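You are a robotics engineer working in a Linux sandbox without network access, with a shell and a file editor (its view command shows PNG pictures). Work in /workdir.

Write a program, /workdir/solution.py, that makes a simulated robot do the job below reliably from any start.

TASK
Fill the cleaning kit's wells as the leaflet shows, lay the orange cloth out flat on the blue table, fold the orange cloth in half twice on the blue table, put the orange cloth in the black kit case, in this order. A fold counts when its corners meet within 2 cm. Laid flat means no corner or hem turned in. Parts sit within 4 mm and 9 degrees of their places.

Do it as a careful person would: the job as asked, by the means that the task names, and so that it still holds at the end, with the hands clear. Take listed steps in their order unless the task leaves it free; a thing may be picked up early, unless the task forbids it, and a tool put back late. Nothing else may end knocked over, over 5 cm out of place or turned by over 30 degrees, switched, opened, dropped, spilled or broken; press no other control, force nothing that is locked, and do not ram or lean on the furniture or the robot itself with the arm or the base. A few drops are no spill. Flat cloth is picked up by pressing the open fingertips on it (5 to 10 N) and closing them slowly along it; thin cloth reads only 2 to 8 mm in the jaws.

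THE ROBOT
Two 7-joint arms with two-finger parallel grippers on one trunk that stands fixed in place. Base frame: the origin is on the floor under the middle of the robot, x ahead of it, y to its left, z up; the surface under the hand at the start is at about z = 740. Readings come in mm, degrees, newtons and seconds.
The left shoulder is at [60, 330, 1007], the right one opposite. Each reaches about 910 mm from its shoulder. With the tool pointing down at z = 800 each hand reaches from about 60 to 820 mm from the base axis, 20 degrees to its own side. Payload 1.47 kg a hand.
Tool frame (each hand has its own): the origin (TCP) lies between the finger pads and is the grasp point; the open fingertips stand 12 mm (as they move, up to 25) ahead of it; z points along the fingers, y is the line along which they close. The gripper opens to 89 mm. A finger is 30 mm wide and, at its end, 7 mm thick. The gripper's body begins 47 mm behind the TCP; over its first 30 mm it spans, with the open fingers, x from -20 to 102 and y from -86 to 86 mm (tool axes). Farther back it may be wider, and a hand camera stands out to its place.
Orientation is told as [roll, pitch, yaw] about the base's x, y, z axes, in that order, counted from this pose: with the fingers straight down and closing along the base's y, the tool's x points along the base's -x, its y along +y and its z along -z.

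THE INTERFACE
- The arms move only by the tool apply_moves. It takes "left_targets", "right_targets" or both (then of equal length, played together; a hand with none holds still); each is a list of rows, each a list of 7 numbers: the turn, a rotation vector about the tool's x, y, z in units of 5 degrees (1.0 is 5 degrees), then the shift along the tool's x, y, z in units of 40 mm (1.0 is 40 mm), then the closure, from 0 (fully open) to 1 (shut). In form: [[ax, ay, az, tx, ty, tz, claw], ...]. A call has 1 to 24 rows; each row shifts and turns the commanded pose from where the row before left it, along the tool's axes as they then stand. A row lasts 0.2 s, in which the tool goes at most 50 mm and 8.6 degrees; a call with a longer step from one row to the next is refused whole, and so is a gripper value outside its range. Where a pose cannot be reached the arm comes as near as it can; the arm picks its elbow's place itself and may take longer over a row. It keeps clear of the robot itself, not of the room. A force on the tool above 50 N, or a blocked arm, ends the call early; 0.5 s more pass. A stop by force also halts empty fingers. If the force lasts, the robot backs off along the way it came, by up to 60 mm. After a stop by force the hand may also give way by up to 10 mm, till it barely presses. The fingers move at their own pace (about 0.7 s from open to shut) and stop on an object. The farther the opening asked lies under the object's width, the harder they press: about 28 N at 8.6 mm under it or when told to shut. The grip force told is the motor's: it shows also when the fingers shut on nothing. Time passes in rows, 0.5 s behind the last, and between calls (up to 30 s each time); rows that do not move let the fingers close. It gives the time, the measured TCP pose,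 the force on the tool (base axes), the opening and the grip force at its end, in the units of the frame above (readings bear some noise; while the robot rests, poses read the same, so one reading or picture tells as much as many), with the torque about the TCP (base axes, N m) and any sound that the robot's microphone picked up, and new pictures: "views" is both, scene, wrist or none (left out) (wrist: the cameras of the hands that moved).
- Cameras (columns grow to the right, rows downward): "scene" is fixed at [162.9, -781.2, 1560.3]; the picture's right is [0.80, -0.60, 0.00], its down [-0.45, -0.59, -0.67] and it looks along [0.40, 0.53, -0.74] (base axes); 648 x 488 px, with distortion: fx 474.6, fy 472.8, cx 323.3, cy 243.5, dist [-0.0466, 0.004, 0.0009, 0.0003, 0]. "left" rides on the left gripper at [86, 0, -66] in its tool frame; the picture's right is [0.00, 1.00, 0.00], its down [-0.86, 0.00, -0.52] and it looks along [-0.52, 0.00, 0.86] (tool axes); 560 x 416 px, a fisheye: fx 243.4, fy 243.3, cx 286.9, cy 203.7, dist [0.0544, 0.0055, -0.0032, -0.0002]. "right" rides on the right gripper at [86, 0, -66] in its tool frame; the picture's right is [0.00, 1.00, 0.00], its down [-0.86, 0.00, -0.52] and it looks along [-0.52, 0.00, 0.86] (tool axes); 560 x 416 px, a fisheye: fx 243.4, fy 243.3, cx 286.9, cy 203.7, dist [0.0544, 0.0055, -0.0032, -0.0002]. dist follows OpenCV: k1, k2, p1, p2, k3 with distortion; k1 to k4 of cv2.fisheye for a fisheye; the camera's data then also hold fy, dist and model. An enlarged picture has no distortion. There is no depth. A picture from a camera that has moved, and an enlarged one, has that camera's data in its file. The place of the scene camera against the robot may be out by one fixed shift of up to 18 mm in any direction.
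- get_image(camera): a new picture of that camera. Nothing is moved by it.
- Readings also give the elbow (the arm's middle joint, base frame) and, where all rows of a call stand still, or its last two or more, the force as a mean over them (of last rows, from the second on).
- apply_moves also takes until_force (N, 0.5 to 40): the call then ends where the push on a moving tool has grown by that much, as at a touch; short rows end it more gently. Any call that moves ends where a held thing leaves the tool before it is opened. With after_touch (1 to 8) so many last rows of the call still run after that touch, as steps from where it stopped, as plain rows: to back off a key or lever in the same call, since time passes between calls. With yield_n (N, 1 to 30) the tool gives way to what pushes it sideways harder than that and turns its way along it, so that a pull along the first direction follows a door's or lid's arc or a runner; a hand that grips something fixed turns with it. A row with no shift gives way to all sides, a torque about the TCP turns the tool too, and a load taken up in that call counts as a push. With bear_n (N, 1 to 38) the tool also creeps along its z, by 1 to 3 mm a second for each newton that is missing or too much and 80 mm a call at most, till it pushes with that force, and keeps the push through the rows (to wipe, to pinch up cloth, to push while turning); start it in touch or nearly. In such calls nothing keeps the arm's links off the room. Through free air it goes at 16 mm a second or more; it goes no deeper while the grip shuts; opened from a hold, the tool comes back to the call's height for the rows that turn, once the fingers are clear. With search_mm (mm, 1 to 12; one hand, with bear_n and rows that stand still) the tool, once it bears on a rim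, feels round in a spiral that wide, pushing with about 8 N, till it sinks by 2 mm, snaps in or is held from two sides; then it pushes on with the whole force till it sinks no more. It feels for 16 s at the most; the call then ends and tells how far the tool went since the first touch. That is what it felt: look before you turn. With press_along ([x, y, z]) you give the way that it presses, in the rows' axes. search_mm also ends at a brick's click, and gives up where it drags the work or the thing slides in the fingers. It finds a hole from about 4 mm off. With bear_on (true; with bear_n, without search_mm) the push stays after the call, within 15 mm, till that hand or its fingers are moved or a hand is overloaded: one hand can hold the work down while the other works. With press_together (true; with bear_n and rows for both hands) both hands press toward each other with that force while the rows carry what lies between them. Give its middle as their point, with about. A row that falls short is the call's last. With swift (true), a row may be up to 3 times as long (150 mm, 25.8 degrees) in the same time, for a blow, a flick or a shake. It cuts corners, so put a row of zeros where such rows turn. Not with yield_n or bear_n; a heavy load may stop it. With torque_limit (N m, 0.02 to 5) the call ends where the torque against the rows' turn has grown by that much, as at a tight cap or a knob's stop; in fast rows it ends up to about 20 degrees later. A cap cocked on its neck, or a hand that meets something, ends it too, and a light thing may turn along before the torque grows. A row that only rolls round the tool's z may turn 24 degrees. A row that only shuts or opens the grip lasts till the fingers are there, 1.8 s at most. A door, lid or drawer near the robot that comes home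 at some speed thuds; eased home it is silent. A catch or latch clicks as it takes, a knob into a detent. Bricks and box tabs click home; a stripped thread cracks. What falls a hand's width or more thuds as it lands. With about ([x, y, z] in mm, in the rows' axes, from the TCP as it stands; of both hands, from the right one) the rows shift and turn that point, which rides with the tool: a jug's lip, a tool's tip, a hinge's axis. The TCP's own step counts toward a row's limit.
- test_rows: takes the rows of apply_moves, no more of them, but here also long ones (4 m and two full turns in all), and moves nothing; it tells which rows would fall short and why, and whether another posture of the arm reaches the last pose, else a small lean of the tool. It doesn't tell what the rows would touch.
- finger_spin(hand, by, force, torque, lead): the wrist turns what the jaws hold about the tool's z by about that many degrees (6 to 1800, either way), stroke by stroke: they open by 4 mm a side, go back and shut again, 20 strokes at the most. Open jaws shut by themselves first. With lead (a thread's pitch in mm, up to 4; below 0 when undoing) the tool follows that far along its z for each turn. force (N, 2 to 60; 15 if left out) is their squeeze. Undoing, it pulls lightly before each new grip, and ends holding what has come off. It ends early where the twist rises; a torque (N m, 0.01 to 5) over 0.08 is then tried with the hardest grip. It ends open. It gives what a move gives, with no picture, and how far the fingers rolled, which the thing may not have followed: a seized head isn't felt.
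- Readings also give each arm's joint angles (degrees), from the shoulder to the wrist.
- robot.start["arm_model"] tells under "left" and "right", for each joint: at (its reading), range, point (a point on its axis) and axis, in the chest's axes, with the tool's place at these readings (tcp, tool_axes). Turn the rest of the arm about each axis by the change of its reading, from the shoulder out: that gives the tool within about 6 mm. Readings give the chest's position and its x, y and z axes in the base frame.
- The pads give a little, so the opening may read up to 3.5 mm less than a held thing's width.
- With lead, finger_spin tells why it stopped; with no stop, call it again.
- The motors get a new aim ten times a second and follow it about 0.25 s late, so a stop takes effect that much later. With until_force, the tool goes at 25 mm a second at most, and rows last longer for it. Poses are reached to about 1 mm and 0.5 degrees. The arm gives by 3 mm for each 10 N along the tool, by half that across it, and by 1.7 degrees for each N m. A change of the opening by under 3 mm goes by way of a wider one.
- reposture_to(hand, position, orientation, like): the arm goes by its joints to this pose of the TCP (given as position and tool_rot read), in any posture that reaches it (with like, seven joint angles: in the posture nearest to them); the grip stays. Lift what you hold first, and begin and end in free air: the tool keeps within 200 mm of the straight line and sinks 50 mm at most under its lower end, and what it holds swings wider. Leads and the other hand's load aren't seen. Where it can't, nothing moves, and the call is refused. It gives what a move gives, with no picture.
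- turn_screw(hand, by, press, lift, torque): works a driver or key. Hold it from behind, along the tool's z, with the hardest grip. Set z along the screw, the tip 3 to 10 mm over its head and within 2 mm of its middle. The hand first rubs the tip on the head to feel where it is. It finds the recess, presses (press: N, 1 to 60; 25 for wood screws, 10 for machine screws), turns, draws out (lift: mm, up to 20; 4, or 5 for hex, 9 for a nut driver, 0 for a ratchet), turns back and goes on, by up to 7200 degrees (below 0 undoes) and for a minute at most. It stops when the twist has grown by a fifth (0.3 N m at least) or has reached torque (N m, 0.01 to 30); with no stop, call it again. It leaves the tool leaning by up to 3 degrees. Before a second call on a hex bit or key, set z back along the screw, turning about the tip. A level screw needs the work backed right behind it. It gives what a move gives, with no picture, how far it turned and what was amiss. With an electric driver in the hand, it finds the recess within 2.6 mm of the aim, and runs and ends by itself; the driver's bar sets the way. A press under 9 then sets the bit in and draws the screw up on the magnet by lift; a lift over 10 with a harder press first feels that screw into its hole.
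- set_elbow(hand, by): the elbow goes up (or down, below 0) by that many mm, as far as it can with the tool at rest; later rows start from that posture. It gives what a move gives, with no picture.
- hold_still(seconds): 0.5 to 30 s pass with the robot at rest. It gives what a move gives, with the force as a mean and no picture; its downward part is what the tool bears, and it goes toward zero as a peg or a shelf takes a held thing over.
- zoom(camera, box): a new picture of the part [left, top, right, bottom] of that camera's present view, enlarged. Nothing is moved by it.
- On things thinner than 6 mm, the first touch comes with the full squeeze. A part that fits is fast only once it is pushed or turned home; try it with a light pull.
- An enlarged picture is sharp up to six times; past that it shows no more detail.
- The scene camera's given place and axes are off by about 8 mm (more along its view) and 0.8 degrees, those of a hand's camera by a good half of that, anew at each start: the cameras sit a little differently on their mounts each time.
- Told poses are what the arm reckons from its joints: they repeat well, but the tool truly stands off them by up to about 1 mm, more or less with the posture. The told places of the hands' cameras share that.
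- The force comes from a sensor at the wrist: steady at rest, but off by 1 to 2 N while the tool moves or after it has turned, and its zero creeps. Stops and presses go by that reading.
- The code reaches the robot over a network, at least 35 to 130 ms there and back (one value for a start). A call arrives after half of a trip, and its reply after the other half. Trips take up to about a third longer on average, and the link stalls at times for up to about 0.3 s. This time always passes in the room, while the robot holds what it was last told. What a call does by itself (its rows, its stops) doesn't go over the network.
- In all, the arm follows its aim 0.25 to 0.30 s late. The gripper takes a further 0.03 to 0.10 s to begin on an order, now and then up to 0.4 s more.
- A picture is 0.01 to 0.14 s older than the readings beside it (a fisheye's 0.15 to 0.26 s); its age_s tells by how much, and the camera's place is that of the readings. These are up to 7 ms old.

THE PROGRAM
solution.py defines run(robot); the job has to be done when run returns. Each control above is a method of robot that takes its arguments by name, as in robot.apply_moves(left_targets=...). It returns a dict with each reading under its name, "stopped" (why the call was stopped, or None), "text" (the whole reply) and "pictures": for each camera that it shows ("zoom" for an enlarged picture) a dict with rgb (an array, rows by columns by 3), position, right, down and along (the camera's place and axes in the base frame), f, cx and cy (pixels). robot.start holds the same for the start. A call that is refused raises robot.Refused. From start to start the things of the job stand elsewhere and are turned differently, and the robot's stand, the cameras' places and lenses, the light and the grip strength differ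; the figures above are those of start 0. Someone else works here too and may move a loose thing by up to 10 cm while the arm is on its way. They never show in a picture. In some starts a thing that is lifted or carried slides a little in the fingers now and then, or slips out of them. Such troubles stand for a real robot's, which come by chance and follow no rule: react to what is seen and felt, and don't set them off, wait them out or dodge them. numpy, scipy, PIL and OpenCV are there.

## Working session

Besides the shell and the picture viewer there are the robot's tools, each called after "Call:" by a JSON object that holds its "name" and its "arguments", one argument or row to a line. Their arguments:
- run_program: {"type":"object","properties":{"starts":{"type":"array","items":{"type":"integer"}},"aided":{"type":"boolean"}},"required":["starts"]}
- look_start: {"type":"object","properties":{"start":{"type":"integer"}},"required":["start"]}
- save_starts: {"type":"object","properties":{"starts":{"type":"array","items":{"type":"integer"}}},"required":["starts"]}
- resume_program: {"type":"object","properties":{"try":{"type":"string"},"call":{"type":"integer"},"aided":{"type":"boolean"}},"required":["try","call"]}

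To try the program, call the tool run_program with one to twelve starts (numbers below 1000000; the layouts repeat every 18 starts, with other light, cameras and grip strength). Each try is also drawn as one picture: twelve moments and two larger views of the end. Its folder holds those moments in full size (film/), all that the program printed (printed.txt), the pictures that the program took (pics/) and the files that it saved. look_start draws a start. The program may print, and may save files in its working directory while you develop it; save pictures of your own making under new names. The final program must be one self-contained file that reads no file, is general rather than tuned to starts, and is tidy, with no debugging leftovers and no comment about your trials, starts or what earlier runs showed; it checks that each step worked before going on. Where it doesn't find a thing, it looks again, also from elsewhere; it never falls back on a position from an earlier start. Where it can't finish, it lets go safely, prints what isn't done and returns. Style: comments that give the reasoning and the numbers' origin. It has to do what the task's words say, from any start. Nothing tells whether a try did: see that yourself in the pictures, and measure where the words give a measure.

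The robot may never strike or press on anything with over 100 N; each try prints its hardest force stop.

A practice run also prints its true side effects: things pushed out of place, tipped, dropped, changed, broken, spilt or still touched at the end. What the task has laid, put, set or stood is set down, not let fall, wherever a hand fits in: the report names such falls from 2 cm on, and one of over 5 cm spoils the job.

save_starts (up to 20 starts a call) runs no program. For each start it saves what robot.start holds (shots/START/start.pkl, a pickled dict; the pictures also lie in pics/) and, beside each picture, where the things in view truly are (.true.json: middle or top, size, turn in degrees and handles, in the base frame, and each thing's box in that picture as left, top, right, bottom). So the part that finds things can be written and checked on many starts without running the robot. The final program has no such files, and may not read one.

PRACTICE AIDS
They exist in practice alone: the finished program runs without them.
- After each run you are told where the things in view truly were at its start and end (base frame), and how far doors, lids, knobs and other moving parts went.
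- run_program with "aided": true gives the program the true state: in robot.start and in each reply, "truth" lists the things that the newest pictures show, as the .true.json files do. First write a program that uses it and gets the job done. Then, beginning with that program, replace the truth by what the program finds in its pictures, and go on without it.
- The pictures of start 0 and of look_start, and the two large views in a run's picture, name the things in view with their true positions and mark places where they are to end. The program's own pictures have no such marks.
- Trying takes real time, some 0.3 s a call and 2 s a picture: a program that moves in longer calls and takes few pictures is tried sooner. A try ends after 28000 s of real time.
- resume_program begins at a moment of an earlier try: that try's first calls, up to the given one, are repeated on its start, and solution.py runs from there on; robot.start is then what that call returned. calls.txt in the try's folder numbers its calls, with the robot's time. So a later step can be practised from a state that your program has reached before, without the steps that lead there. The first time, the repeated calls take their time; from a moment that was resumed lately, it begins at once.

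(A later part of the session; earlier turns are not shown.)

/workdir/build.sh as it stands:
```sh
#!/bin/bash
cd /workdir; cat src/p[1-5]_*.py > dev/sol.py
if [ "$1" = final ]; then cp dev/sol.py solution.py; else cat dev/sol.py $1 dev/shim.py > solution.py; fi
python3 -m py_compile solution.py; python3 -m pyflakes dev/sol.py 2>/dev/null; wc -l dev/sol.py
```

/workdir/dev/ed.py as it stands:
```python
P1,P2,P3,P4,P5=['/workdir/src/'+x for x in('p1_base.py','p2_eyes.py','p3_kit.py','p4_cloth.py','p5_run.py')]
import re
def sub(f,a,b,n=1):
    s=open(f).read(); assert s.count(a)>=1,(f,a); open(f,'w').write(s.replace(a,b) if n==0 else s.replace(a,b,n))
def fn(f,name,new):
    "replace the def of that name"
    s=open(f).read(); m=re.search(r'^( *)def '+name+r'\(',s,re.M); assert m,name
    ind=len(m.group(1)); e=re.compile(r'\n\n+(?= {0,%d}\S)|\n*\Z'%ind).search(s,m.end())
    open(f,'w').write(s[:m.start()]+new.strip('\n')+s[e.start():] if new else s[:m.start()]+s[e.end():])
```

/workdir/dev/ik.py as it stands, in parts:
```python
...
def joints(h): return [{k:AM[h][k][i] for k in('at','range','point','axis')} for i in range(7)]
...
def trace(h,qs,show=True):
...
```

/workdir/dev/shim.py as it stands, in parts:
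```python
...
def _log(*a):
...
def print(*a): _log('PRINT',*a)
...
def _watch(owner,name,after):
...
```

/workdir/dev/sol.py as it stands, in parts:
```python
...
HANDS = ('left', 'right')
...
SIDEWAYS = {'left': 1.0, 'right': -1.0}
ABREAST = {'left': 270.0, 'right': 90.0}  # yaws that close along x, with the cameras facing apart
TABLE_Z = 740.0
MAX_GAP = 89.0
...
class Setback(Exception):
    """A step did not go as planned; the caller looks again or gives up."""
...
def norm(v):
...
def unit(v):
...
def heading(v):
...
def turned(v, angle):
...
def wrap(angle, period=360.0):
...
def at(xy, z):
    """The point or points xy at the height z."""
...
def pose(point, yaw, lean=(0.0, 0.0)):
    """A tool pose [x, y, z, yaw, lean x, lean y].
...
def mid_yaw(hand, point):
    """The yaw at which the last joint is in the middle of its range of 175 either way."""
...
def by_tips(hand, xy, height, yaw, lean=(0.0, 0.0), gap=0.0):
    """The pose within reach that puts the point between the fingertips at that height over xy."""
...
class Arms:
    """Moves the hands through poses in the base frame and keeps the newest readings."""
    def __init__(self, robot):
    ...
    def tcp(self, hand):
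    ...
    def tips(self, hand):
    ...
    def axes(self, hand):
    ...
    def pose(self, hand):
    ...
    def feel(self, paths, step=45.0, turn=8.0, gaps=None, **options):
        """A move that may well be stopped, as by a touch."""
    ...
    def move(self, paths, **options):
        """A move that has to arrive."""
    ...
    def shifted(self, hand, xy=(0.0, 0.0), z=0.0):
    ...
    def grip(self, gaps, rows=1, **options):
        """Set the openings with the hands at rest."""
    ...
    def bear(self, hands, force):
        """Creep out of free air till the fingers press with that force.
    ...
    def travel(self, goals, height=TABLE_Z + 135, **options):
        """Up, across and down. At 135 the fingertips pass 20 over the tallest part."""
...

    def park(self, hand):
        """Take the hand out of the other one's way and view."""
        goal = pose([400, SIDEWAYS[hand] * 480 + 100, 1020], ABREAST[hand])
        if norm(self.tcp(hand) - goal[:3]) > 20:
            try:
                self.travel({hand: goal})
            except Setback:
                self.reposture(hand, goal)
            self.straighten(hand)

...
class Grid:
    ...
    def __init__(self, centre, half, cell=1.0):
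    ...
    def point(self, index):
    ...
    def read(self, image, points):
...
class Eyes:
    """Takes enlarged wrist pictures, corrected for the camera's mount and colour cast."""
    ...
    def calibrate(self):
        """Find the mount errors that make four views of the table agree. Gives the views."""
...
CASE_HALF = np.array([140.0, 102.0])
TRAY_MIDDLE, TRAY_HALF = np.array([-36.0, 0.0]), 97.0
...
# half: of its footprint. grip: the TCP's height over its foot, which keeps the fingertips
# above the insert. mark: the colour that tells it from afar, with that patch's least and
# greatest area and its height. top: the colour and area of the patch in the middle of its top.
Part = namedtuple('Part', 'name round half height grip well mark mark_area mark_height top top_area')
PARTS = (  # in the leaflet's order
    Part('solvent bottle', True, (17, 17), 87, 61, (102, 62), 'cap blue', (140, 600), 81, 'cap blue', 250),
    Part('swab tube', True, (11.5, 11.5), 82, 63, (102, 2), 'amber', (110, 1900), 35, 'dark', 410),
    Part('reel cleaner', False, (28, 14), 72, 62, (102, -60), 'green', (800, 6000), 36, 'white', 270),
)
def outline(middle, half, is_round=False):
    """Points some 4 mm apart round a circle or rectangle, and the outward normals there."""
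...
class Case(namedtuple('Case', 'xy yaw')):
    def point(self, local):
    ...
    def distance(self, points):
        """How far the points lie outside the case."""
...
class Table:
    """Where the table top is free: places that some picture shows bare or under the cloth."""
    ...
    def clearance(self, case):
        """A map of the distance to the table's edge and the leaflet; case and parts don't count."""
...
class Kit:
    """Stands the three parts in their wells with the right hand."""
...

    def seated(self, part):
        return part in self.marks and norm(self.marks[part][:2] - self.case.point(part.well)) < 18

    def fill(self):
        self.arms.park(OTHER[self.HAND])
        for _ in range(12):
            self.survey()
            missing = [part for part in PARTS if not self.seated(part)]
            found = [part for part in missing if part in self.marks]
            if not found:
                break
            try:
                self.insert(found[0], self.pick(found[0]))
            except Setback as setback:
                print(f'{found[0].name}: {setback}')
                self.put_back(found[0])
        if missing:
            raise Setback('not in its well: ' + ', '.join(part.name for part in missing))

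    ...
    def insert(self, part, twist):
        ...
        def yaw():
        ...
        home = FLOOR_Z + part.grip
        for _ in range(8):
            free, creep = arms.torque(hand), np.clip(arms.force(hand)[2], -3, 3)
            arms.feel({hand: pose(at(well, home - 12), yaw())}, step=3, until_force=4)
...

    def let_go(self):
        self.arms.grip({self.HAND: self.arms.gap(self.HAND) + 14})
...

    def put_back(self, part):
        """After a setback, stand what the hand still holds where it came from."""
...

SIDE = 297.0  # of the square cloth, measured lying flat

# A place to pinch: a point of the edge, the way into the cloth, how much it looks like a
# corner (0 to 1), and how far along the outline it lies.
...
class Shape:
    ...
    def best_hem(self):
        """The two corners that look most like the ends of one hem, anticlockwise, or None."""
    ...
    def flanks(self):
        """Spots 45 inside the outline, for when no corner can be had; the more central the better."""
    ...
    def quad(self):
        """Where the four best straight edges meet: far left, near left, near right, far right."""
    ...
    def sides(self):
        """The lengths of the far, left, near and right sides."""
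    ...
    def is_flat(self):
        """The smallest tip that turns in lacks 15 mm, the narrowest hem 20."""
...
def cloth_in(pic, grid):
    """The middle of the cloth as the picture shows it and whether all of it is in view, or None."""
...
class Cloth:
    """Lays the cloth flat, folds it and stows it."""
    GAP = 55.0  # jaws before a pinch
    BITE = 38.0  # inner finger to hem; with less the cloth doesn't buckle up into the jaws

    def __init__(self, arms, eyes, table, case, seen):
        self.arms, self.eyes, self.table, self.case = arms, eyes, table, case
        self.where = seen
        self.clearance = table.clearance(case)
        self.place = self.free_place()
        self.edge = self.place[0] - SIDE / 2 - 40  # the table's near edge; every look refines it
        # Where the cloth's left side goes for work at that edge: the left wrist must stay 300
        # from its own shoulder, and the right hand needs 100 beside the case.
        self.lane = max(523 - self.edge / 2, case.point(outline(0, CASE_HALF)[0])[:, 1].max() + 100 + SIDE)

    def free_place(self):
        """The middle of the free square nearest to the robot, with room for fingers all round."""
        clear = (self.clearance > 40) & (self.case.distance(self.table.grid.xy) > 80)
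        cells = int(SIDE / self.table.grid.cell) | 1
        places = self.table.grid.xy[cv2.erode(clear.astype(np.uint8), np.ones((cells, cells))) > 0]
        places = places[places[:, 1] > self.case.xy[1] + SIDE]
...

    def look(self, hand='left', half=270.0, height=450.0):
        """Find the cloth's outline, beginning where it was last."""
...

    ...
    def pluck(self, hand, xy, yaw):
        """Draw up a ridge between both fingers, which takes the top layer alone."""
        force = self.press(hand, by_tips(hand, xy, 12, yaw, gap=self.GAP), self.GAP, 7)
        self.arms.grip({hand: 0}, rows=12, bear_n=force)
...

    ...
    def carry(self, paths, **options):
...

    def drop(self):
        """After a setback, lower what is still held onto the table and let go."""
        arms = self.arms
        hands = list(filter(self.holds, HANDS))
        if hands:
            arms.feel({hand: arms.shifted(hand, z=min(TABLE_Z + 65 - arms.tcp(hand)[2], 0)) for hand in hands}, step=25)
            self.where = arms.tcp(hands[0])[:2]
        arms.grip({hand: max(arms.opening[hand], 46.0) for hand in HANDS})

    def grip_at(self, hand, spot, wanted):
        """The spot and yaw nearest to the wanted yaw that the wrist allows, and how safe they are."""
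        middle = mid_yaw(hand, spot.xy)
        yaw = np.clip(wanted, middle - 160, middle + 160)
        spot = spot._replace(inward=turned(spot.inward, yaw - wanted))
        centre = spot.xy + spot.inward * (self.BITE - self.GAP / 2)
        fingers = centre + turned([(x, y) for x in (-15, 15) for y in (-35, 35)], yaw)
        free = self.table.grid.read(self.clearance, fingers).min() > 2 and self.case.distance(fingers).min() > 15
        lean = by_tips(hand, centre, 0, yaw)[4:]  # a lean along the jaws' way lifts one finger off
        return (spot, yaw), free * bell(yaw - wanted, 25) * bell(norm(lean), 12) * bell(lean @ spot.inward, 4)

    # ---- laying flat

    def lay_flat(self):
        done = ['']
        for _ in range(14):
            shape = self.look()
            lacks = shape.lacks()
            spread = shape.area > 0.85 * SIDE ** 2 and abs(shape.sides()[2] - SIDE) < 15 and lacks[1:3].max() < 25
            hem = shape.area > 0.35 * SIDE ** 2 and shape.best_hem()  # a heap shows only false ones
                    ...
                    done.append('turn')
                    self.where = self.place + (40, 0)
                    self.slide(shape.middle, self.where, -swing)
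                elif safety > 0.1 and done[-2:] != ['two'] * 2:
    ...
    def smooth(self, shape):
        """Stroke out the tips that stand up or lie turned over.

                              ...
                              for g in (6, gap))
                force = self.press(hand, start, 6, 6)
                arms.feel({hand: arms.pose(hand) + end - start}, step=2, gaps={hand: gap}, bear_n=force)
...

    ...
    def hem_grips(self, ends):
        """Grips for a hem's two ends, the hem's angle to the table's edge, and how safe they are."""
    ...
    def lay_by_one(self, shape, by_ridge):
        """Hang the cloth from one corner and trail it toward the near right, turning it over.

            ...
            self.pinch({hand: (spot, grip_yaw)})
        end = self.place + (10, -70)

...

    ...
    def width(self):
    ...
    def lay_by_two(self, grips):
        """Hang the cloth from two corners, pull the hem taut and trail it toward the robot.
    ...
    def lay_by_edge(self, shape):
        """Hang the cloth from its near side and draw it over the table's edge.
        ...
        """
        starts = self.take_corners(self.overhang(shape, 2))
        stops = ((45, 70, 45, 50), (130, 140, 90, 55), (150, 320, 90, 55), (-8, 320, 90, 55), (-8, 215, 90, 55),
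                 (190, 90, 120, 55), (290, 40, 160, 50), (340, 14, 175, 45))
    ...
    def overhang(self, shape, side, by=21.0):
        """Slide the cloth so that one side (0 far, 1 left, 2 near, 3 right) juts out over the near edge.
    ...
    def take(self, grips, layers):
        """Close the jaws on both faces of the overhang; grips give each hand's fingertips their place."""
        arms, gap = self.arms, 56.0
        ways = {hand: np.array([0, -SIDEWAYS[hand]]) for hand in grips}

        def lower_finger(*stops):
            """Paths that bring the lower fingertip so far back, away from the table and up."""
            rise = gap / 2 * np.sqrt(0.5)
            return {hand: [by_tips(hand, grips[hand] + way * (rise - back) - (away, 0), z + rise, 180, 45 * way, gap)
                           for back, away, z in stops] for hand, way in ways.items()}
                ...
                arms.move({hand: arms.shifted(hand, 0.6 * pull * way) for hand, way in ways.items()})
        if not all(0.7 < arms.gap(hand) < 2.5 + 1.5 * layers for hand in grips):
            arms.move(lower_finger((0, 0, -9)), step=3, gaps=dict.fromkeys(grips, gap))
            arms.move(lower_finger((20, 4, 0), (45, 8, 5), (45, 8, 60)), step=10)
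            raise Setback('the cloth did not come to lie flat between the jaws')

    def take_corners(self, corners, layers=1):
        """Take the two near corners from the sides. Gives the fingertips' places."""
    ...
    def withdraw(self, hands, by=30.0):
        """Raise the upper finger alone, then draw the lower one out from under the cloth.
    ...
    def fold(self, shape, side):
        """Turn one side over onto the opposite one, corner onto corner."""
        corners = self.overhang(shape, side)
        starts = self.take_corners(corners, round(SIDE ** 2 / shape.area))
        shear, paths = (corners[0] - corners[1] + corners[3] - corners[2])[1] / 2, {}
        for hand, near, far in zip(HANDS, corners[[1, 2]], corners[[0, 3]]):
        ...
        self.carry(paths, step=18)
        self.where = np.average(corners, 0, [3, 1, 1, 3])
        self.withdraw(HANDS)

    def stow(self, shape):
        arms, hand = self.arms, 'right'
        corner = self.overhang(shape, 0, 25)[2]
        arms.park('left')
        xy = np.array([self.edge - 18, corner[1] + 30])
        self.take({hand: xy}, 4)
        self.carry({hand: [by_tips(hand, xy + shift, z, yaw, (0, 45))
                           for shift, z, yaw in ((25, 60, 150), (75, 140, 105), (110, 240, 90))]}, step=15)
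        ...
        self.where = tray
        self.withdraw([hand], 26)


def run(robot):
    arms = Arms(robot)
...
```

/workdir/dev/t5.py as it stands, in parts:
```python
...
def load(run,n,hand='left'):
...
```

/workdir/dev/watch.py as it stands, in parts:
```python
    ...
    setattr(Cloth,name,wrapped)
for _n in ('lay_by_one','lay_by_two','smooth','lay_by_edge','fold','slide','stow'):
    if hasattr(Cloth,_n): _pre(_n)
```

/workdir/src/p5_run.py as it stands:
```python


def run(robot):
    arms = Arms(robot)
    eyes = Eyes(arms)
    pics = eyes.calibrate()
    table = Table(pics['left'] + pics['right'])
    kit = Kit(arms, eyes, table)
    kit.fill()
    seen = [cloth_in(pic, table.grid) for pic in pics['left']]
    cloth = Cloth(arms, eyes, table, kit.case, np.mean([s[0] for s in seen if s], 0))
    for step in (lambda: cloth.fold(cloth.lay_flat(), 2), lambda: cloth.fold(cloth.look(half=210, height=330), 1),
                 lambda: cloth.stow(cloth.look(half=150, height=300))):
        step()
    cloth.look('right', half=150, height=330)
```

```bash
cd /workdir && cat > /tmp/k.py <<'EOF'
import sys; sys.path.insert(0,'/workdir/dev')
from ik import *
print([j['range'] for j in joints('left')])
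for x0 in (230,280,380):
    lane=523-x0/2
    for lean in (0,10):
        print(x0,lean)
        for h,s in SIDEWAYS.items():
            y=lane-148+s*103
            trace(h,[by_tips(h,(x0+100,y-30),12,ABREAST[h],(0,-s*lean)),by_tips(h,(x0+22,y),0,ABREAST[h],(0,-s*lean)),by_tips(h,(x0+22,y),60,ABREAST[h],(0,-s*lean))])
EOF
python3 /tmp/k.py; grep -h PLACE runs/036_*/log.txt | tr '\n' ' '; grep -h "release  l" runs/036_start{9,16}/log.txt | cut -c1-150
```

```text
[[-175.0, 175.0], [-116.0, 118.0], [-175.0, 175.0], [-3.0, 181.0], [-175.0, 175.0], [-95.0, 178.0], [-175.0, 175.0]]
230 0
  l [330, 333, 777, 270, 0, 0] [-5, -13, 5, 169, 3, 24, 87] err 0 stretch 195
  l [252, 363, 765, 270, 0, 0] [-38, -34, 48, 181, 49, 34, 51] err 0 stretch 119
  l [252, 363, 825, 270, 0, 0] [-37, -58, 40, 179, 39, 59, 54] err 0 stretch 135
  r [330, 127, 777, 90, 0, 0] [68, 28, -9, 114, 6, 39, 145] err 0 stretch 455
  r [252, 157, 765, 90, 0, 0] [75, 28, -7, 116, 6, 36, 155] err 0 stretch 448
  r [252, 157, 825, 90, 0, 0] [76, 21, -8, 115, 4, 44, 156] err 0 stretch 452
230 10
  l [330, 337, 776, 270, 0, -10] [-3, -12, -2, 168, 21, 27, 65] err 0 stretch 199
  l [252, 367, 764, 270, 0, -10] [-13, -26, -6, 181, 15, 28, 59] err 0 stretch 132
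  l [252, 367, 824, 270, 0, -10] [-18, -45, -3, 178, 10, 51, 64] err 0 stretch 147
  r [330, 123, 776, 90, 0, 10] [62, 24, -4, 123, 16, 25, 135] err 0 stretch 416
  r [252, 153, 764, 90, 0, 10] [71, 24, -3, 126, 14, 21, 146] err 0 stretch 405
  r [252, 153, 824, 90, 0, 10] [73, 16, -5, 125, 11, 30, 149] err 0 stretch 408
280 0
  l [380, 308, 777, 270, 0, 0] [0, -4, 4, 159, 1, 25, 94] err 0 stretch 245
  l [302, 338, 765, 270, 0, 0] [-2, -16, 0, 175, 0, 21, 88] err 0 stretch 166
  l [302, 338, 825, 270, 0, 0] [-2, -33, 0, 172, 0, 41, 88] err 0 stretch 178
  r [380, 102, 777, 90, 0, 0] [63, 29, -10, 112, 7, 39, 138] err 0 stretch 462
  r [302, 132, 765, 90, 0, 0] [70, 28, -8, 117, 6, 36, 148] err 0 stretch 446
  r [302, 132, 825, 90, 0, 0] [71, 21, -9, 115, 5, 44, 149] err 0 stretch 450
280 10
  l [380, 312, 776, 270, 0, -10] [1, -3, -1, 159, 23, 27, 70] err 0 stretch 245
  l [302, 342, 764, 270, 0, -10] [-3, -14, -4, 173, 22, 24, 63] err 0 stretch 172
  l [302, 342, 824, 270, 0, -10] [-8, -31, -1, 171, 14, 42, 70] err 0 stretch 183
  r [380, 98, 776, 90, 0, 10] [57, 25, -5, 121, 18, 27, 127] err 0 stretch 425
  r [302, 128, 764, 90, 0, 10] [66, 24, -4, 126, 16, 22, 137] err 0 stretch 405
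  r [302, 128, 824, 90, 0, 10] [67, 16, -6, 125, 13, 31, 141] err 0 stretch 408
380 0
  l [480, 258, 777, 270, 0, 0] [11, 12, -1, 138, 1, 30, 99] err 0 stretch 351
  l [402, 288, 765, 270, 0, 0] [10, 2, -3, 155, 0, 23, 97] err 0 stretch 269
  l [402, 288, 825, 270, 0, 0] [10, -9, -3, 153, -1, 36, 98] err 0 stretch 276
  r [480, 52, 777, 90, 0, 0] [53, 34, -12, 104, 10, 43, 126] err 0 stretch 492
  r [402, 82, 765, 90, 0, 0] [61, 30, -11, 113, 9, 38, 134] err 0 stretch 459
  r [402, 82, 825, 90, 0, 0] [62, 23, -13, 112, 7, 46, 136] err 0 stretch 464
380 10
  l [480, 262, 776, 270, 0, -10] [7, 12, 0, 139, 20, 30, 79] err 0 stretch 345
  l [402, 292, 764, 270, 0, -10] [5, 3, -1, 154, 25, 24, 71] err 0 stretch 266
  l [402, 292, 824, 270, 0, -10] [3, -9, -1, 154, 17, 36, 79] err 0 stretch 273
  r [480, 48, 776, 90, 0, 10] [47, 30, -8, 112, 21, 33, 114] err 0 stretch 462
  r [402, 78, 764, 90, 0, 10] [55, 26, -6, 121, 21, 27, 122] err 0 stretch 425
  r [402, 78, 824, 90, 0, 10] [57, 19, -9, 120, 17, 34, 125] err 0 stretch 428
PLACE [518. 126.] PLACE [418. 230.] PLACE [418.  90.] PLACE [522. 130.] PLACE [470. 130.] PLACE [474.  82.] PLACE [518. 178.] PLACE [470. 130.] PLACE [522. 130.] PLACE [466.  78.] PLACE [418. 130.] PLACE [418. 230.] 104 185.6 lay_flat>lay_by_one>release  l[422, 139, 773][0, 0, 160] g45.6 F[0, 2, 0] J[-5, 12, 32, 142, -14, 28, 18, 1284]   |orange ([421, 420, 741, 5
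106 188.5 lay_flat>lay_by_one>release  l[410, 109, 771][0, 0, 160] g45.6 F[0, 1, 0] J[-1, 13, 32, 140, -16, 29, 24, 1282]   |orange ([421, 420, 741, 5
108 191.8 lay_flat>lay_by_one>release  l[410, 110, 821][0, 0, 160] g45.6 F[0, 1, 0] J[-4, 4, 36, 140, -5, 37, 16, 1296]   |orange ([421, 420, 741, 527
129 234.1 lay_flat>lay_by_two>release  l[282, 381, 774][0, 0, -135] g45.6 F[0, 0, 0] J[-14, -23, 1, 178, 1, 25, 31, 1297] r[280, 78, 776][0, 0, 135] g
131 236.8 lay_flat>lay_by_two>release  l[259, 403, 773][0, 0, -135] g45.6 F[0, 0, 0] J[-19, -27, -2, 180, -2, 26, 26, 1292] r[258, 55, 774][0, 0, 135]
133 240.1 lay_flat>lay_by_two>release  l[260, 402, 822][0, 0, -135] g45.6 F[0, 0, 0] J[-19, -42, -2, 178, -2, 44, 26, 1258] r[258, 55, 820][0, 0, 135]
107 176.3 lay_flat>lay_by_one>release  l[477, -9, 775][0, 0, 160] g45.6 F[0, 0, 0] J[14, 32, 27, 112, -22, 41, 34, 1232]   |orange ([446, 267, 741, 62
109 178.9 lay_flat>lay_by_one>release  l[466, -38, 772][0, 0, 160] g45.6 F[0, 0, 0] J[17, 34, 27, 109, -22, 42, 37, 1224]   |orange ([446, 267, 741, 6
111 181.9 lay_flat>lay_by_one>release  l[466, -38, 821][0, 0, 160] g45.6 F[0, -1, 0] J[16, 28, 29, 109, -18, 48, 35, 1243]   |orange ([446, 267, 741, 
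132 223.1 lay_flat>lay_by_two>release  l[337, 229, 775][0, 0, -135] g45.6 F[-1, -1, 0] J[11, -8, 10, 165, 4, 23, 63, 1304] r[338, -64, 774][0, 0, 135]
134 225.7 lay_flat>lay_by_two>release  l[315, 252, 773][0, 0, -135] g45.6 F[-1, 0, 0] J[11, -13, 8, 170, 5, 23, 59, 1304] r[316, -87, 773][0, 0, 135] 
136 229.5 lay_flat>lay_by_two>release  l[316, 251, 821][0, 0, -135] g45.6 F[0, 0, 0] J[11, -25, 7, 168, 5, 37, 58, 1294] r[315, -87, 820][0, 0, 135] g
```

```bash
cd /workdir
cat > /tmp/e.py <<'EOF'
import sys; sys.path.insert(0,'/workdir/dev')
from ed import *
# ---- kit
s=open(P3).read()
a=s.index("        for _ in range(8):\n            free, creep"); b=s.index("    def let_go(self):")
s=s[:a]+'''        creep = np.clip(arms.force(hand)[2], -3, 3)
        arms.feel({hand: pose(at(well, home - 12), yaw())}, step=3, until_force=4)
        arms.grip({hand: 0}, rows=4, bear_n=7 + creep)
        if arms.tcp(hand)[2] > home + 6:  # it stands on the rim, or else it has slid down in the fingers
            felt = arms.grip({hand: 0}, rows=4, bear_n=8, search_mm=5)
            if arms.tcp(hand)[2] > home + 6 and 'it sank' not in (felt or ''):
                raise Setback('it did not go into its well')
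        self.let_go()

'''+s[b:]
open(P3,'w').write(s)
fn(P1,'torque','')
sub(P3,"with that patch's least and\n# greatest area and its height.","with that patch's least and\n# greatest area and the height that it stays under in the well.\n#")
sub(P3,"(140, 600), 81,","(140, 600), 100,"); sub(P3,"(110, 1900), 35,","(110, 1900), 70,"); sub(P3,"(800, 6000), 36,","(800, 6000), 70,")
fn(P3,'seated','''
    def seated(self, part):
        mark = self.marks.get(part)
        return (mark is not None and norm(mark[:2] - self.case.point(part.well)) < 13
                and mark[2] < TABLE_Z + part.mark_height)
''')
sub(P3,"                self.put_back(found[0])\n","                with suppress(Setback):  # it may slip on the way back too\n                    self.put_back(found[0])\n")
# ---- cloth
s=open(P4).read()
a=s.index("    def __init__(self, arms, eyes, table, case, seen):"); b=s.index("    def look(self, hand='left'")
s=s[:a]+'''    def __init__(self, arms, eyes, table, case, seen):
        self.arms, self.eyes, self.table, self.case = arms, eyes, table, case
        self.clearance = table.clearance(case)
        # The work is done at the table's near edge, in a lane where the right hand has 100
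        # beside the case and the left wrist stays 300 from its own shoulder.
        beside = case.point(outline(0, CASE_HALF)[0])[:, 1].max() + 100 + SIDE / 2
        xs = np.arange(200.0, 600.0)
        room = table.grid.read(self.clearance, np.column_stack([xs, np.full(len(xs), beside)]))
        if room.max() < 60:
            raise Setback('there is no room for the cloth on the table')
        self.edge = xs[np.argmax(room >= 60)] - 58  # the map's cells end 2 outside it; every look refines it
        self.place = np.array([self.edge + 40 + SIDE / 2, max(beside, 375 - self.edge / 2)])
        self.where = self.place if seen is None else seen

'''+s[b:]
open(P4,'w').write(s)
sub(P4,"    BITE = 38.0  # inner finger to hem; with less the cloth doesn't buckle up into the jaws\n",
"    BITE = 38.0  # inner finger to hem; with less the cloth doesn't buckle up into the jaws\n    OVERHANG = 22.0  # so much stands out level over the table's edge; any more of it droops\n")
sub(P4,"end = self.place + (10, -70)","end = self.place + (10, -110)")
sub(P4,"force = self.press(hand, by_tips(hand, xy, 12, yaw, gap=self.GAP), self.GAP, 7)","force = self.press({hand: by_tips(hand, xy, 12, yaw, gap=self.GAP)}, self.GAP, 7)")
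sub(P4,"force = self.press(hand, start, 6, 6)","force = self.press({hand: start}, 6, 6)")
fn(P4,'press','''
    def press(self, poses, gap, force):
        """Bear on the cloth from poses that are 12 over it. Gives the force to keep asking for."""
        arms = self.arms
        arms.travel({hand: q + [0, 0, 28, 0, 0, 0] for hand, q in poses.items()}, gaps=dict.fromkeys(poses, gap))
        arms.move(poses, step=10)
        return arms.bear(poses, force)
''')
fn(P4,'slide','''
    def slide(self, poses, gap, pivot, goal, angle):
        """Bear on the cloth from these poses, move it from pivot to goal and turn it; all of it follows."""
        arms, ends = self.arms, {}
        force = self.press(poses, gap, 5)
        for hand in poses:
            q = arms.pose(hand)
            ends[hand] = pose(at(goal + turned(q[:2] - pivot, angle), q[2]), q[3] + angle, q[4:])
        arms.feel(ends, step=12, turn=4, bear_n=force)
        arms.move({hand: arms.shifted(hand, z=60) for hand in poses}, step=20)
        self.where = goal

    def push(self, xy, goal, angle):
        """Slide the cloth with the open fingers of one hand. It takes up 3 mm before it follows."""
        self.arms.park('right')
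        q = by_tips('left', xy, 12, mid_yaw('left', xy) - angle / 2, gap=MAX_GAP)
        self.slide({'left': q}, MAX_GAP, xy, goal + 3 * unit(goal - xy), angle)

    def pull(self, corners, goal, angle):
        """Slide the cloth by its near corners, as a single layer buckles ahead of a finger."""
        middle = corners.mean(0)
        poses = {hand: by_tips(hand, corner + 0.31 * (middle - corner), 12, 180, (0, -12 * SIDEWAYS[hand]))
                 for hand, corner in zip(HANDS, corners[1:3])}
        self.slide(poses, 6, middle, goal, angle)
''')
sub(P4,"""                    self.where = self.place + (40, 0)
                    self.slide(shape.middle, self.where, -swing)""","""                    self.push(shape.middle, self.place + (40, -40), -swing)""")
fn(P4,'overhang','''
    def take_at_edge(self, shape, side, hands=HANDS, depth=26.0):
        """Slide the cloth till that side juts out over the near edge, and take its ends so deep.

        Gives the corners as they then lie, and the fingertips' places.
        """
        corners, layers = np.roll(shape.quad(), NEAR - side, 0), round(SIDE ** 2 / shape.area)
        lengths = norm(corners[[1, 2]] - corners[[0, 3]])
        for slack in (4, 5, 6, 7, 8, 8):
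            near_left = np.array([self.edge - self.OVERHANG, self.place[1] + SIDE / 2])
            if abs(corners[1, 1] - near_left[1]) < 30:
                near_left[1] = corners[1, 1]
            if max(norm(corners[1] - near_left), abs(corners[2, 0] - near_left[0])) > slack:
                angle = wrap(90 - heading(corners[1] - corners[2]))
                goal = near_left + turned(corners.mean(0) - corners[1], angle)
                if layers == 1:
                    self.pull(corners, goal, angle)
                else:
                    self.push(corners.mean(0), goal, angle)
            elif self.take({hand: np.array([self.edge - 18, corner[1] - SIDEWAYS[hand] * depth])
                            for hand, corner in zip(HANDS, corners[1:3]) if hand in hands}, layers):
                return corners, {hand: self.arms.tips(hand)[:2] for hand in hands}
            now = self.look(half=220, height=380)
            if now.area < 0.9 * shape.area:
                break
            # What droops is foreshortened, so the near corners are measured off from the far ones.
            corners = now.quad()
            ways = corners[[1, 2]] - corners[[0, 3]]
            corners[1:3] = corners[[0, 3]] + unit(ways) * np.maximum(lengths, norm(ways))[:, None]
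        raise Setback("the cloth could not be taken at the table's edge")
''')
fn(P4,'take_corners','')
sub(P4,'''grips give each hand's fingertips their place."""
        arms, gap = self.arms, 56.0
''','''grips give each hand's fingertips their place.

        Tells whether the cloth lies flat between the jaws; if not, they let go again.
        """
        arms, gap = self.arms, 56.0
        if 'left' not in grips:
            arms.park('left')
''')
sub(P4,'''        if not all(0.7 < arms.gap(hand) < 2.5 + 1.5 * layers for hand in grips):
''','''        flat = all(0.7 < arms.gap(hand) < 2.5 + 1.5 * layers for hand in grips)
        if not flat:
''')
sub(P4,"            raise Setback('the cloth did not come to lie flat between the jaws')\n","        return flat\n")
sub(P4,"        starts = self.take_corners(self.overhang(shape, 2))\n","        _, starts = self.take_at_edge(shape, NEAR)\n")
sub(P4,"""        corners = self.overhang(shape, side)
        starts = self.take_corners(corners, round(SIDE ** 2 / shape.area))
""","""        corners, starts = self.take_at_edge(shape, side)
""")
sub(P4,"""        corner = self.overhang(shape, 0, 25)[2]
        arms.park('left')
        xy = np.array([self.edge - 18, corner[1] + 30])
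        self.take({hand: xy}, 4)
""","""        xy = self.take_at_edge(shape, FAR, [hand], 30)[1][hand]
""")
sub(P4,"        arms, hand = self.arms, 'right'\n        xy = self.take_at","        hand = 'right'\n        xy = self.take_at")
sub(P4,"SIDE = 297.0  # of the square cloth, measured lying flat\n","SIDE = 297.0  # of the square cloth, measured lying flat\nFAR, LEFT, NEAR, RIGHT = range(4)  # its sides\n")
sub(P4,"shape.sides()[2]","shape.sides()[NEAR]")
fn(P4,'drop','''
    def drop(self):
        """After a setback, lower what is still held onto the table, let go and back out."""
        arms = self.arms
        hands = list(filter(self.holds, HANDS))
        for hand in HANDS:
            if hand not in hands:
                self.back_out(hand)
        if hands:
            held = np.mean([arms.tcp(hand) for hand in hands], 0)
            self.where = held[:2]
            if held[2] > TABLE_Z + 100 and (held[0] < self.edge + 60 or self.case.distance(held[:2]) < 120):
                self.where = self.place  # it hangs up to 420 long, beside the table or over the case
                arms.feel({hand: arms.shifted(hand, self.place - held[:2], TABLE_Z + 420 - held[2]) for hand in hands})
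            arms.feel({hand: arms.shifted(hand, z=min(TABLE_Z + 65 - arms.tcp(hand)[2], 0)) for hand in hands},
                      step=25, until_force=8)
            arms.grip(dict.fromkeys(hands, self.GAP))
            for hand in hands:
                self.back_out(hand)

    def back_out(self, hand):
        """Open the hand, draw it back along its fingers and park it."""
        arms = self.arms
        arms.grip({hand: max(arms.opening[hand], self.GAP)})
        if arms.tcp(hand)[2] < TABLE_Z + 100:
            arms.feel({hand: arms.pose(hand) - [*70 * arms.axes(hand)[:, 2], 0, 0, 0]}, step=15)
        arms.park(hand)
''')
EOF
python3 /tmp/e.py; grep -n "torque" src/*.py | head
```

```text
(no output)
```

```bash
cd /workdir && cat > /tmp/e.py <<'EOF'
import sys; sys.path.insert(0,'/workdir/dev')
from ed import *
fn(P4,'lay_flat','''
    def lay_flat(self, folded=False):
        """Look, make the move that suits what is seen, and so on till the cloth lies flat."""
        done = ['fold' if folded else '']
        for _ in range(16):
            shape = self.look()
            lacks, share = shape.lacks(), shape.area / SIDE ** 2
            spread = share > 0.85 and abs(shape.sides()[NEAR] - SIDE) < 15 and lacks[1:3].max() < 25
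            hem = share > 0.35 and shape.best_hem()  # a heap shows only false ones
            grips, swing, safety = self.hem_grips(hem) if hem else (None, 0, 0)
            try:
                if self.case.distance(shape.middle) < 60:
                    done.append('fetch')
                    self.fetch(shape)
                elif shape.xy[:, 0].min() < self.edge + 5 and done[-1] != 'back':
                    done.append('back')
                    self.draw_back(shape)
                elif spread and done[-1] != 'smooth' and ((lacks > 8) & (lacks < 35)).any():
                    done.append('smooth')
                    self.smooth(shape)
                elif shape.is_flat():
                    return shape
                elif spread:
                    done.append('edge')
                    self.lay_by_edge(shape)
                elif done in (['fold'], ['fold', 'back']):
                    done.append('ridge')
                    self.lay_by_one(shape, True)
                elif hem and safety < 0.25 and done[-2:] != ['turn'] * 2:
                    done.append('turn')
                    self.push(shape.middle, self.place + (40, -40), -swing)
                elif safety > 0.1 and done[-2:] != ['two'] * 2:
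                    done.append('two')
                    self.lay_by_two(grips)
                else:
                    closed = done[-1] == 'one' and share > 0.35
                    done.append('ridge' if closed else 'one')
                    self.lay_by_one(shape, closed)
            except Setback as setback:
                print(f'laying the cloth flat: {setback}')
                self.drop()
        raise Setback('the cloth does not lie flat')

    def fetch(self, shape):
        """Bring the cloth back from the case, where only the right hand reaches."""
        def from_walls(xy):
            in_tray = TRAY_HALF - abs(turned(xy - self.case.point(TRAY_MIDDLE), -self.case.yaw)).max()
            return max(in_tray, self.case.distance(xy))

        self.pluck('right', max((spot.xy for spot in shape.flanks()), key=from_walls), 180)
        self.carry({'right': self.arms.shifted('right', z=390)}, step=25)
        self.drop()

    def draw_back(self, shape):
        """Draw the cloth from the table's edge by its far part."""
        xy = shape.middle + (0.55 * (shape.xy[:, 0].max() - shape.middle[0]), 0)
        self.push(xy, xy + (self.edge + 55 - shape.xy[:, 0].min(), 0), 0)
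        self.where = self.where + shape.middle - xy
''')
sub(P4,'''        self.where = np.average(corners, 0, [3, 1, 1, 3])
        self.withdraw(HANDS)
''','''        self.where = np.average(corners, 0, [3, 1, 1, 3])
        self.withdraw(HANDS)
        folded = self.look(half=210, height=330)
        # A half that lands short or long adds half of that to the depth, one that lands aside all of it to the width.
        excess = folded.sides() - [norm(corners[0] - corners[3]), SIDE / 2] * 2
        if (abs(excess) > [16, 11] * 2).any() or folded.lacks().max() > 25:
            raise Setback('the corners do not meet')
        return folded
''')
sub(P4,'''        self.withdraw([hand], 26)''','''        self.withdraw([hand], 26)
        packet = self.look(hand, half=150, height=330)
        if abs(turned(packet.xy - tray, -self.case.yaw)).max() > TRAY_HALF + 4 or packet.sides().max() > SIDE / 2 + 22:
            raise Setback('the cloth does not lie folded in the tray')''')
open(P5,'w').write('''

# --------------------------------------------------------------------------------- the job

def do_job(arms, to_do):
    """Works through the list and strikes off what is done."""
    eyes = Eyes(arms)
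    pics = eyes.calibrate()
    table = Table(pics['left'] + pics['right'])
    kit = Kit(arms, eyes, table)
    kit.fill()
    del to_do[0]
    sightings = [found[0] for found in (cloth_in(pic, table.grid) for pic in pics['left']) if found]
    cloth = Cloth(arms, eyes, table, kit.case, np.mean(sightings, 0) if sightings else None)
    cloth_steps = to_do[:]
    for attempt in range(3):  # a fold that fails its check is shaken out and made anew
        to_do[:] = cloth_steps
        shape = cloth.lay_flat(folded=attempt > 0)
        del to_do[0]
        try:
            shape = cloth.fold(cloth.fold(shape, NEAR), LEFT)
            del to_do[0]
            kit.fill()  # finds the case again and checks the wells
            cloth.case = kit.case
            cloth.stow(shape)
            del to_do[0]
            return
        except Setback as setback:
            print(f'{to_do[0]}: {setback}')
            cloth.drop()


def run(robot):
    to_do = ["filling the kit's wells", 'laying the cloth flat', 'folding the cloth', 'putting the cloth in the case']
    arms = Arms(robot)
    try:
        do_job(arms, to_do)
    except (Setback, robot.Refused) as reason:
        print(f'giving up: {reason}')
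    for hand in HANDS:
        with suppress(Setback, robot.Refused):
            arms.set_down(hand)
            arms.park(hand)
    print('not done: ' + '; '.join(to_do) if to_do else 'all done')
''')
sub(P1,'''    def park(self, hand):''','''    def set_down(self, hand):
        """Lower whatever the hand still holds till it bears, and let go."""
        if self.opening[hand] < 1 < self.gap(hand):
            self.feel({hand: self.shifted(hand, z=TABLE_Z + 40 - self.tcp(hand)[2])}, step=5, until_force=5)
            self.grip({hand: self.gap(hand) + 30})

    def park(self, hand):''')
EOF
python3 /tmp/e.py; sed -i "s/for _n in ('lay_by_one','lay_by_two','smooth','lay_by_edge','fold','slide','stow'):/for _n in ('lay_by_one','lay_by_two','smooth','lay_by_edge','fold','slide','stow','fetch','draw_back'):/" dev/watch.py
cat >> dev/watch.py <<'EOF'
_watch(Cloth,'take',lambda r,*a:r or _log('NOTE retake'))
EOF
./build.sh; cat > /tmp/k.py <<'EOF'
import sys,glob,pickle; sys.path.insert(0,'/workdir/dev')
from sol import *
for f in sorted(glob.glob('/workdir/runs/03[456]*/my/*ctx.pkl')):
    m,g,free,case=pickle.load(open(f,'rb')); t=Table([]); t.free=free
    c=Cloth(None,None,t,Case(*case),None); print(f.split('/')[3][-7:],c.edge,np.round(c.place),end='; ')
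EOF
python3 /tmp/k.py
```

```text
1446 dev/sol.py
_start0 328.0 [516. 211.]; _start1 276.0 [464. 237.]; start11 224.0 [412. 263.]; start12 371.0 [560. 190.]; start17 280.0 [468. 235.]; _start2 328.0 [516. 211.]; _start3 328.0 [516. 211.]; _start4 276.0 [464. 237.]; _start5 328.0 [516. 211.]; _start7 276.0 [464. 237.]; _start8 228.0 [416. 261.]; _start9 224.0 [412. 263.]; _start0 327.0 [516. 212.]; start11 226.0 [414. 262.]; start13 309.0 [498. 220.]; start17 280.0 [468. 235.]; _start2 328.0 [516. 211.]; _start3 332.0 [520. 209.]; _start4 276.0 [464. 237.]; _start5 328.0 [516. 211.]; _start7 280.0 [468. 235.]; _start8 228.0 [416. 261.]; _start9 228.0 [416. 261.]; _start0 328.0 [516. 211.]; start10 228.0 [416. 261.]; start11 228.0 [416. 261.]; start14 328.0 [516. 211.]; start15 280.0 [468. 235.]; start16 281.0 [470. 234.]; _start2 328.0 [516. 211.]; _start4 280.0 [468. 235.]; _start6 328.0 [516. 211.]; _start7 276.0 [464. 237.]; _start8 228.0 [416. 261.]; _start9 228.0 [416. 261.]; 
```

```bash
cd /workdir && cat > /tmp/e.py <<'EOF'
import sys; sys.path.insert(0,'/workdir/dev')
from ed import *
sub(P4,'''        xs = np.arange(200.0, 600.0)
        room = table.grid.read(self.clearance, np.column_stack([xs, np.full(len(xs), beside)]))
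        if room.max() < 60:
            raise Setback('there is no room for the cloth on the table')
        self.edge = xs[np.argmax(room >= 60)] - 58  # the map's cells end 2 outside it; every look refines it
''','''        lane = self.clearance[:, abs(table.grid.xy[0, :, 1] - beside) < SIDE]
        self.edge = np.median(table.grid.xy[(lane > 40).argmax(0), 0, 0]) - 40  # every look refines it
''')
EOF
python3 /tmp/e.py; ./build.sh; python3 /tmp/k.py
```

```text
1443 dev/sol.py
_start0 330.0 [518. 210.]; _start1 278.0 [466. 236.]; start11 226.0 [414. 262.]; start12 378.0 [566. 186.]; start17 282.0 [470. 234.]; _start2 330.0 [518. 210.]; _start3 330.0 [518. 210.]; _start4 278.0 [466. 236.]; _start5 330.0 [518. 210.]; _start7 278.0 [466. 236.]; _start8 230.0 [418. 260.]; _start9 226.0 [414. 262.]; _start0 330.0 [518. 210.]; start11 230.0 [418. 260.]; start13 330.0 [518. 210.]; start17 282.0 [470. 234.]; _start2 330.0 [518. 210.]; _start3 334.0 [522. 208.]; _start4 278.0 [466. 236.]; _start5 330.0 [518. 210.]; _start7 278.0 [466. 236.]; _start8 230.0 [418. 260.]; _start9 230.0 [418. 260.]; _start0 330.0 [518. 210.]; start10 230.0 [418. 260.]; start11 230.0 [418. 260.]; start14 330.0 [518. 210.]; start15 282.0 [470. 234.]; start16 282.0 [470. 234.]; _start2 330.0 [518. 210.]; _start4 282.0 [470. 234.]; _start6 330.0 [518. 210.]; _start7 278.0 [466. 236.]; _start8 230.0 [418. 260.]; _start9 230.0 [418. 260.]; 
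```

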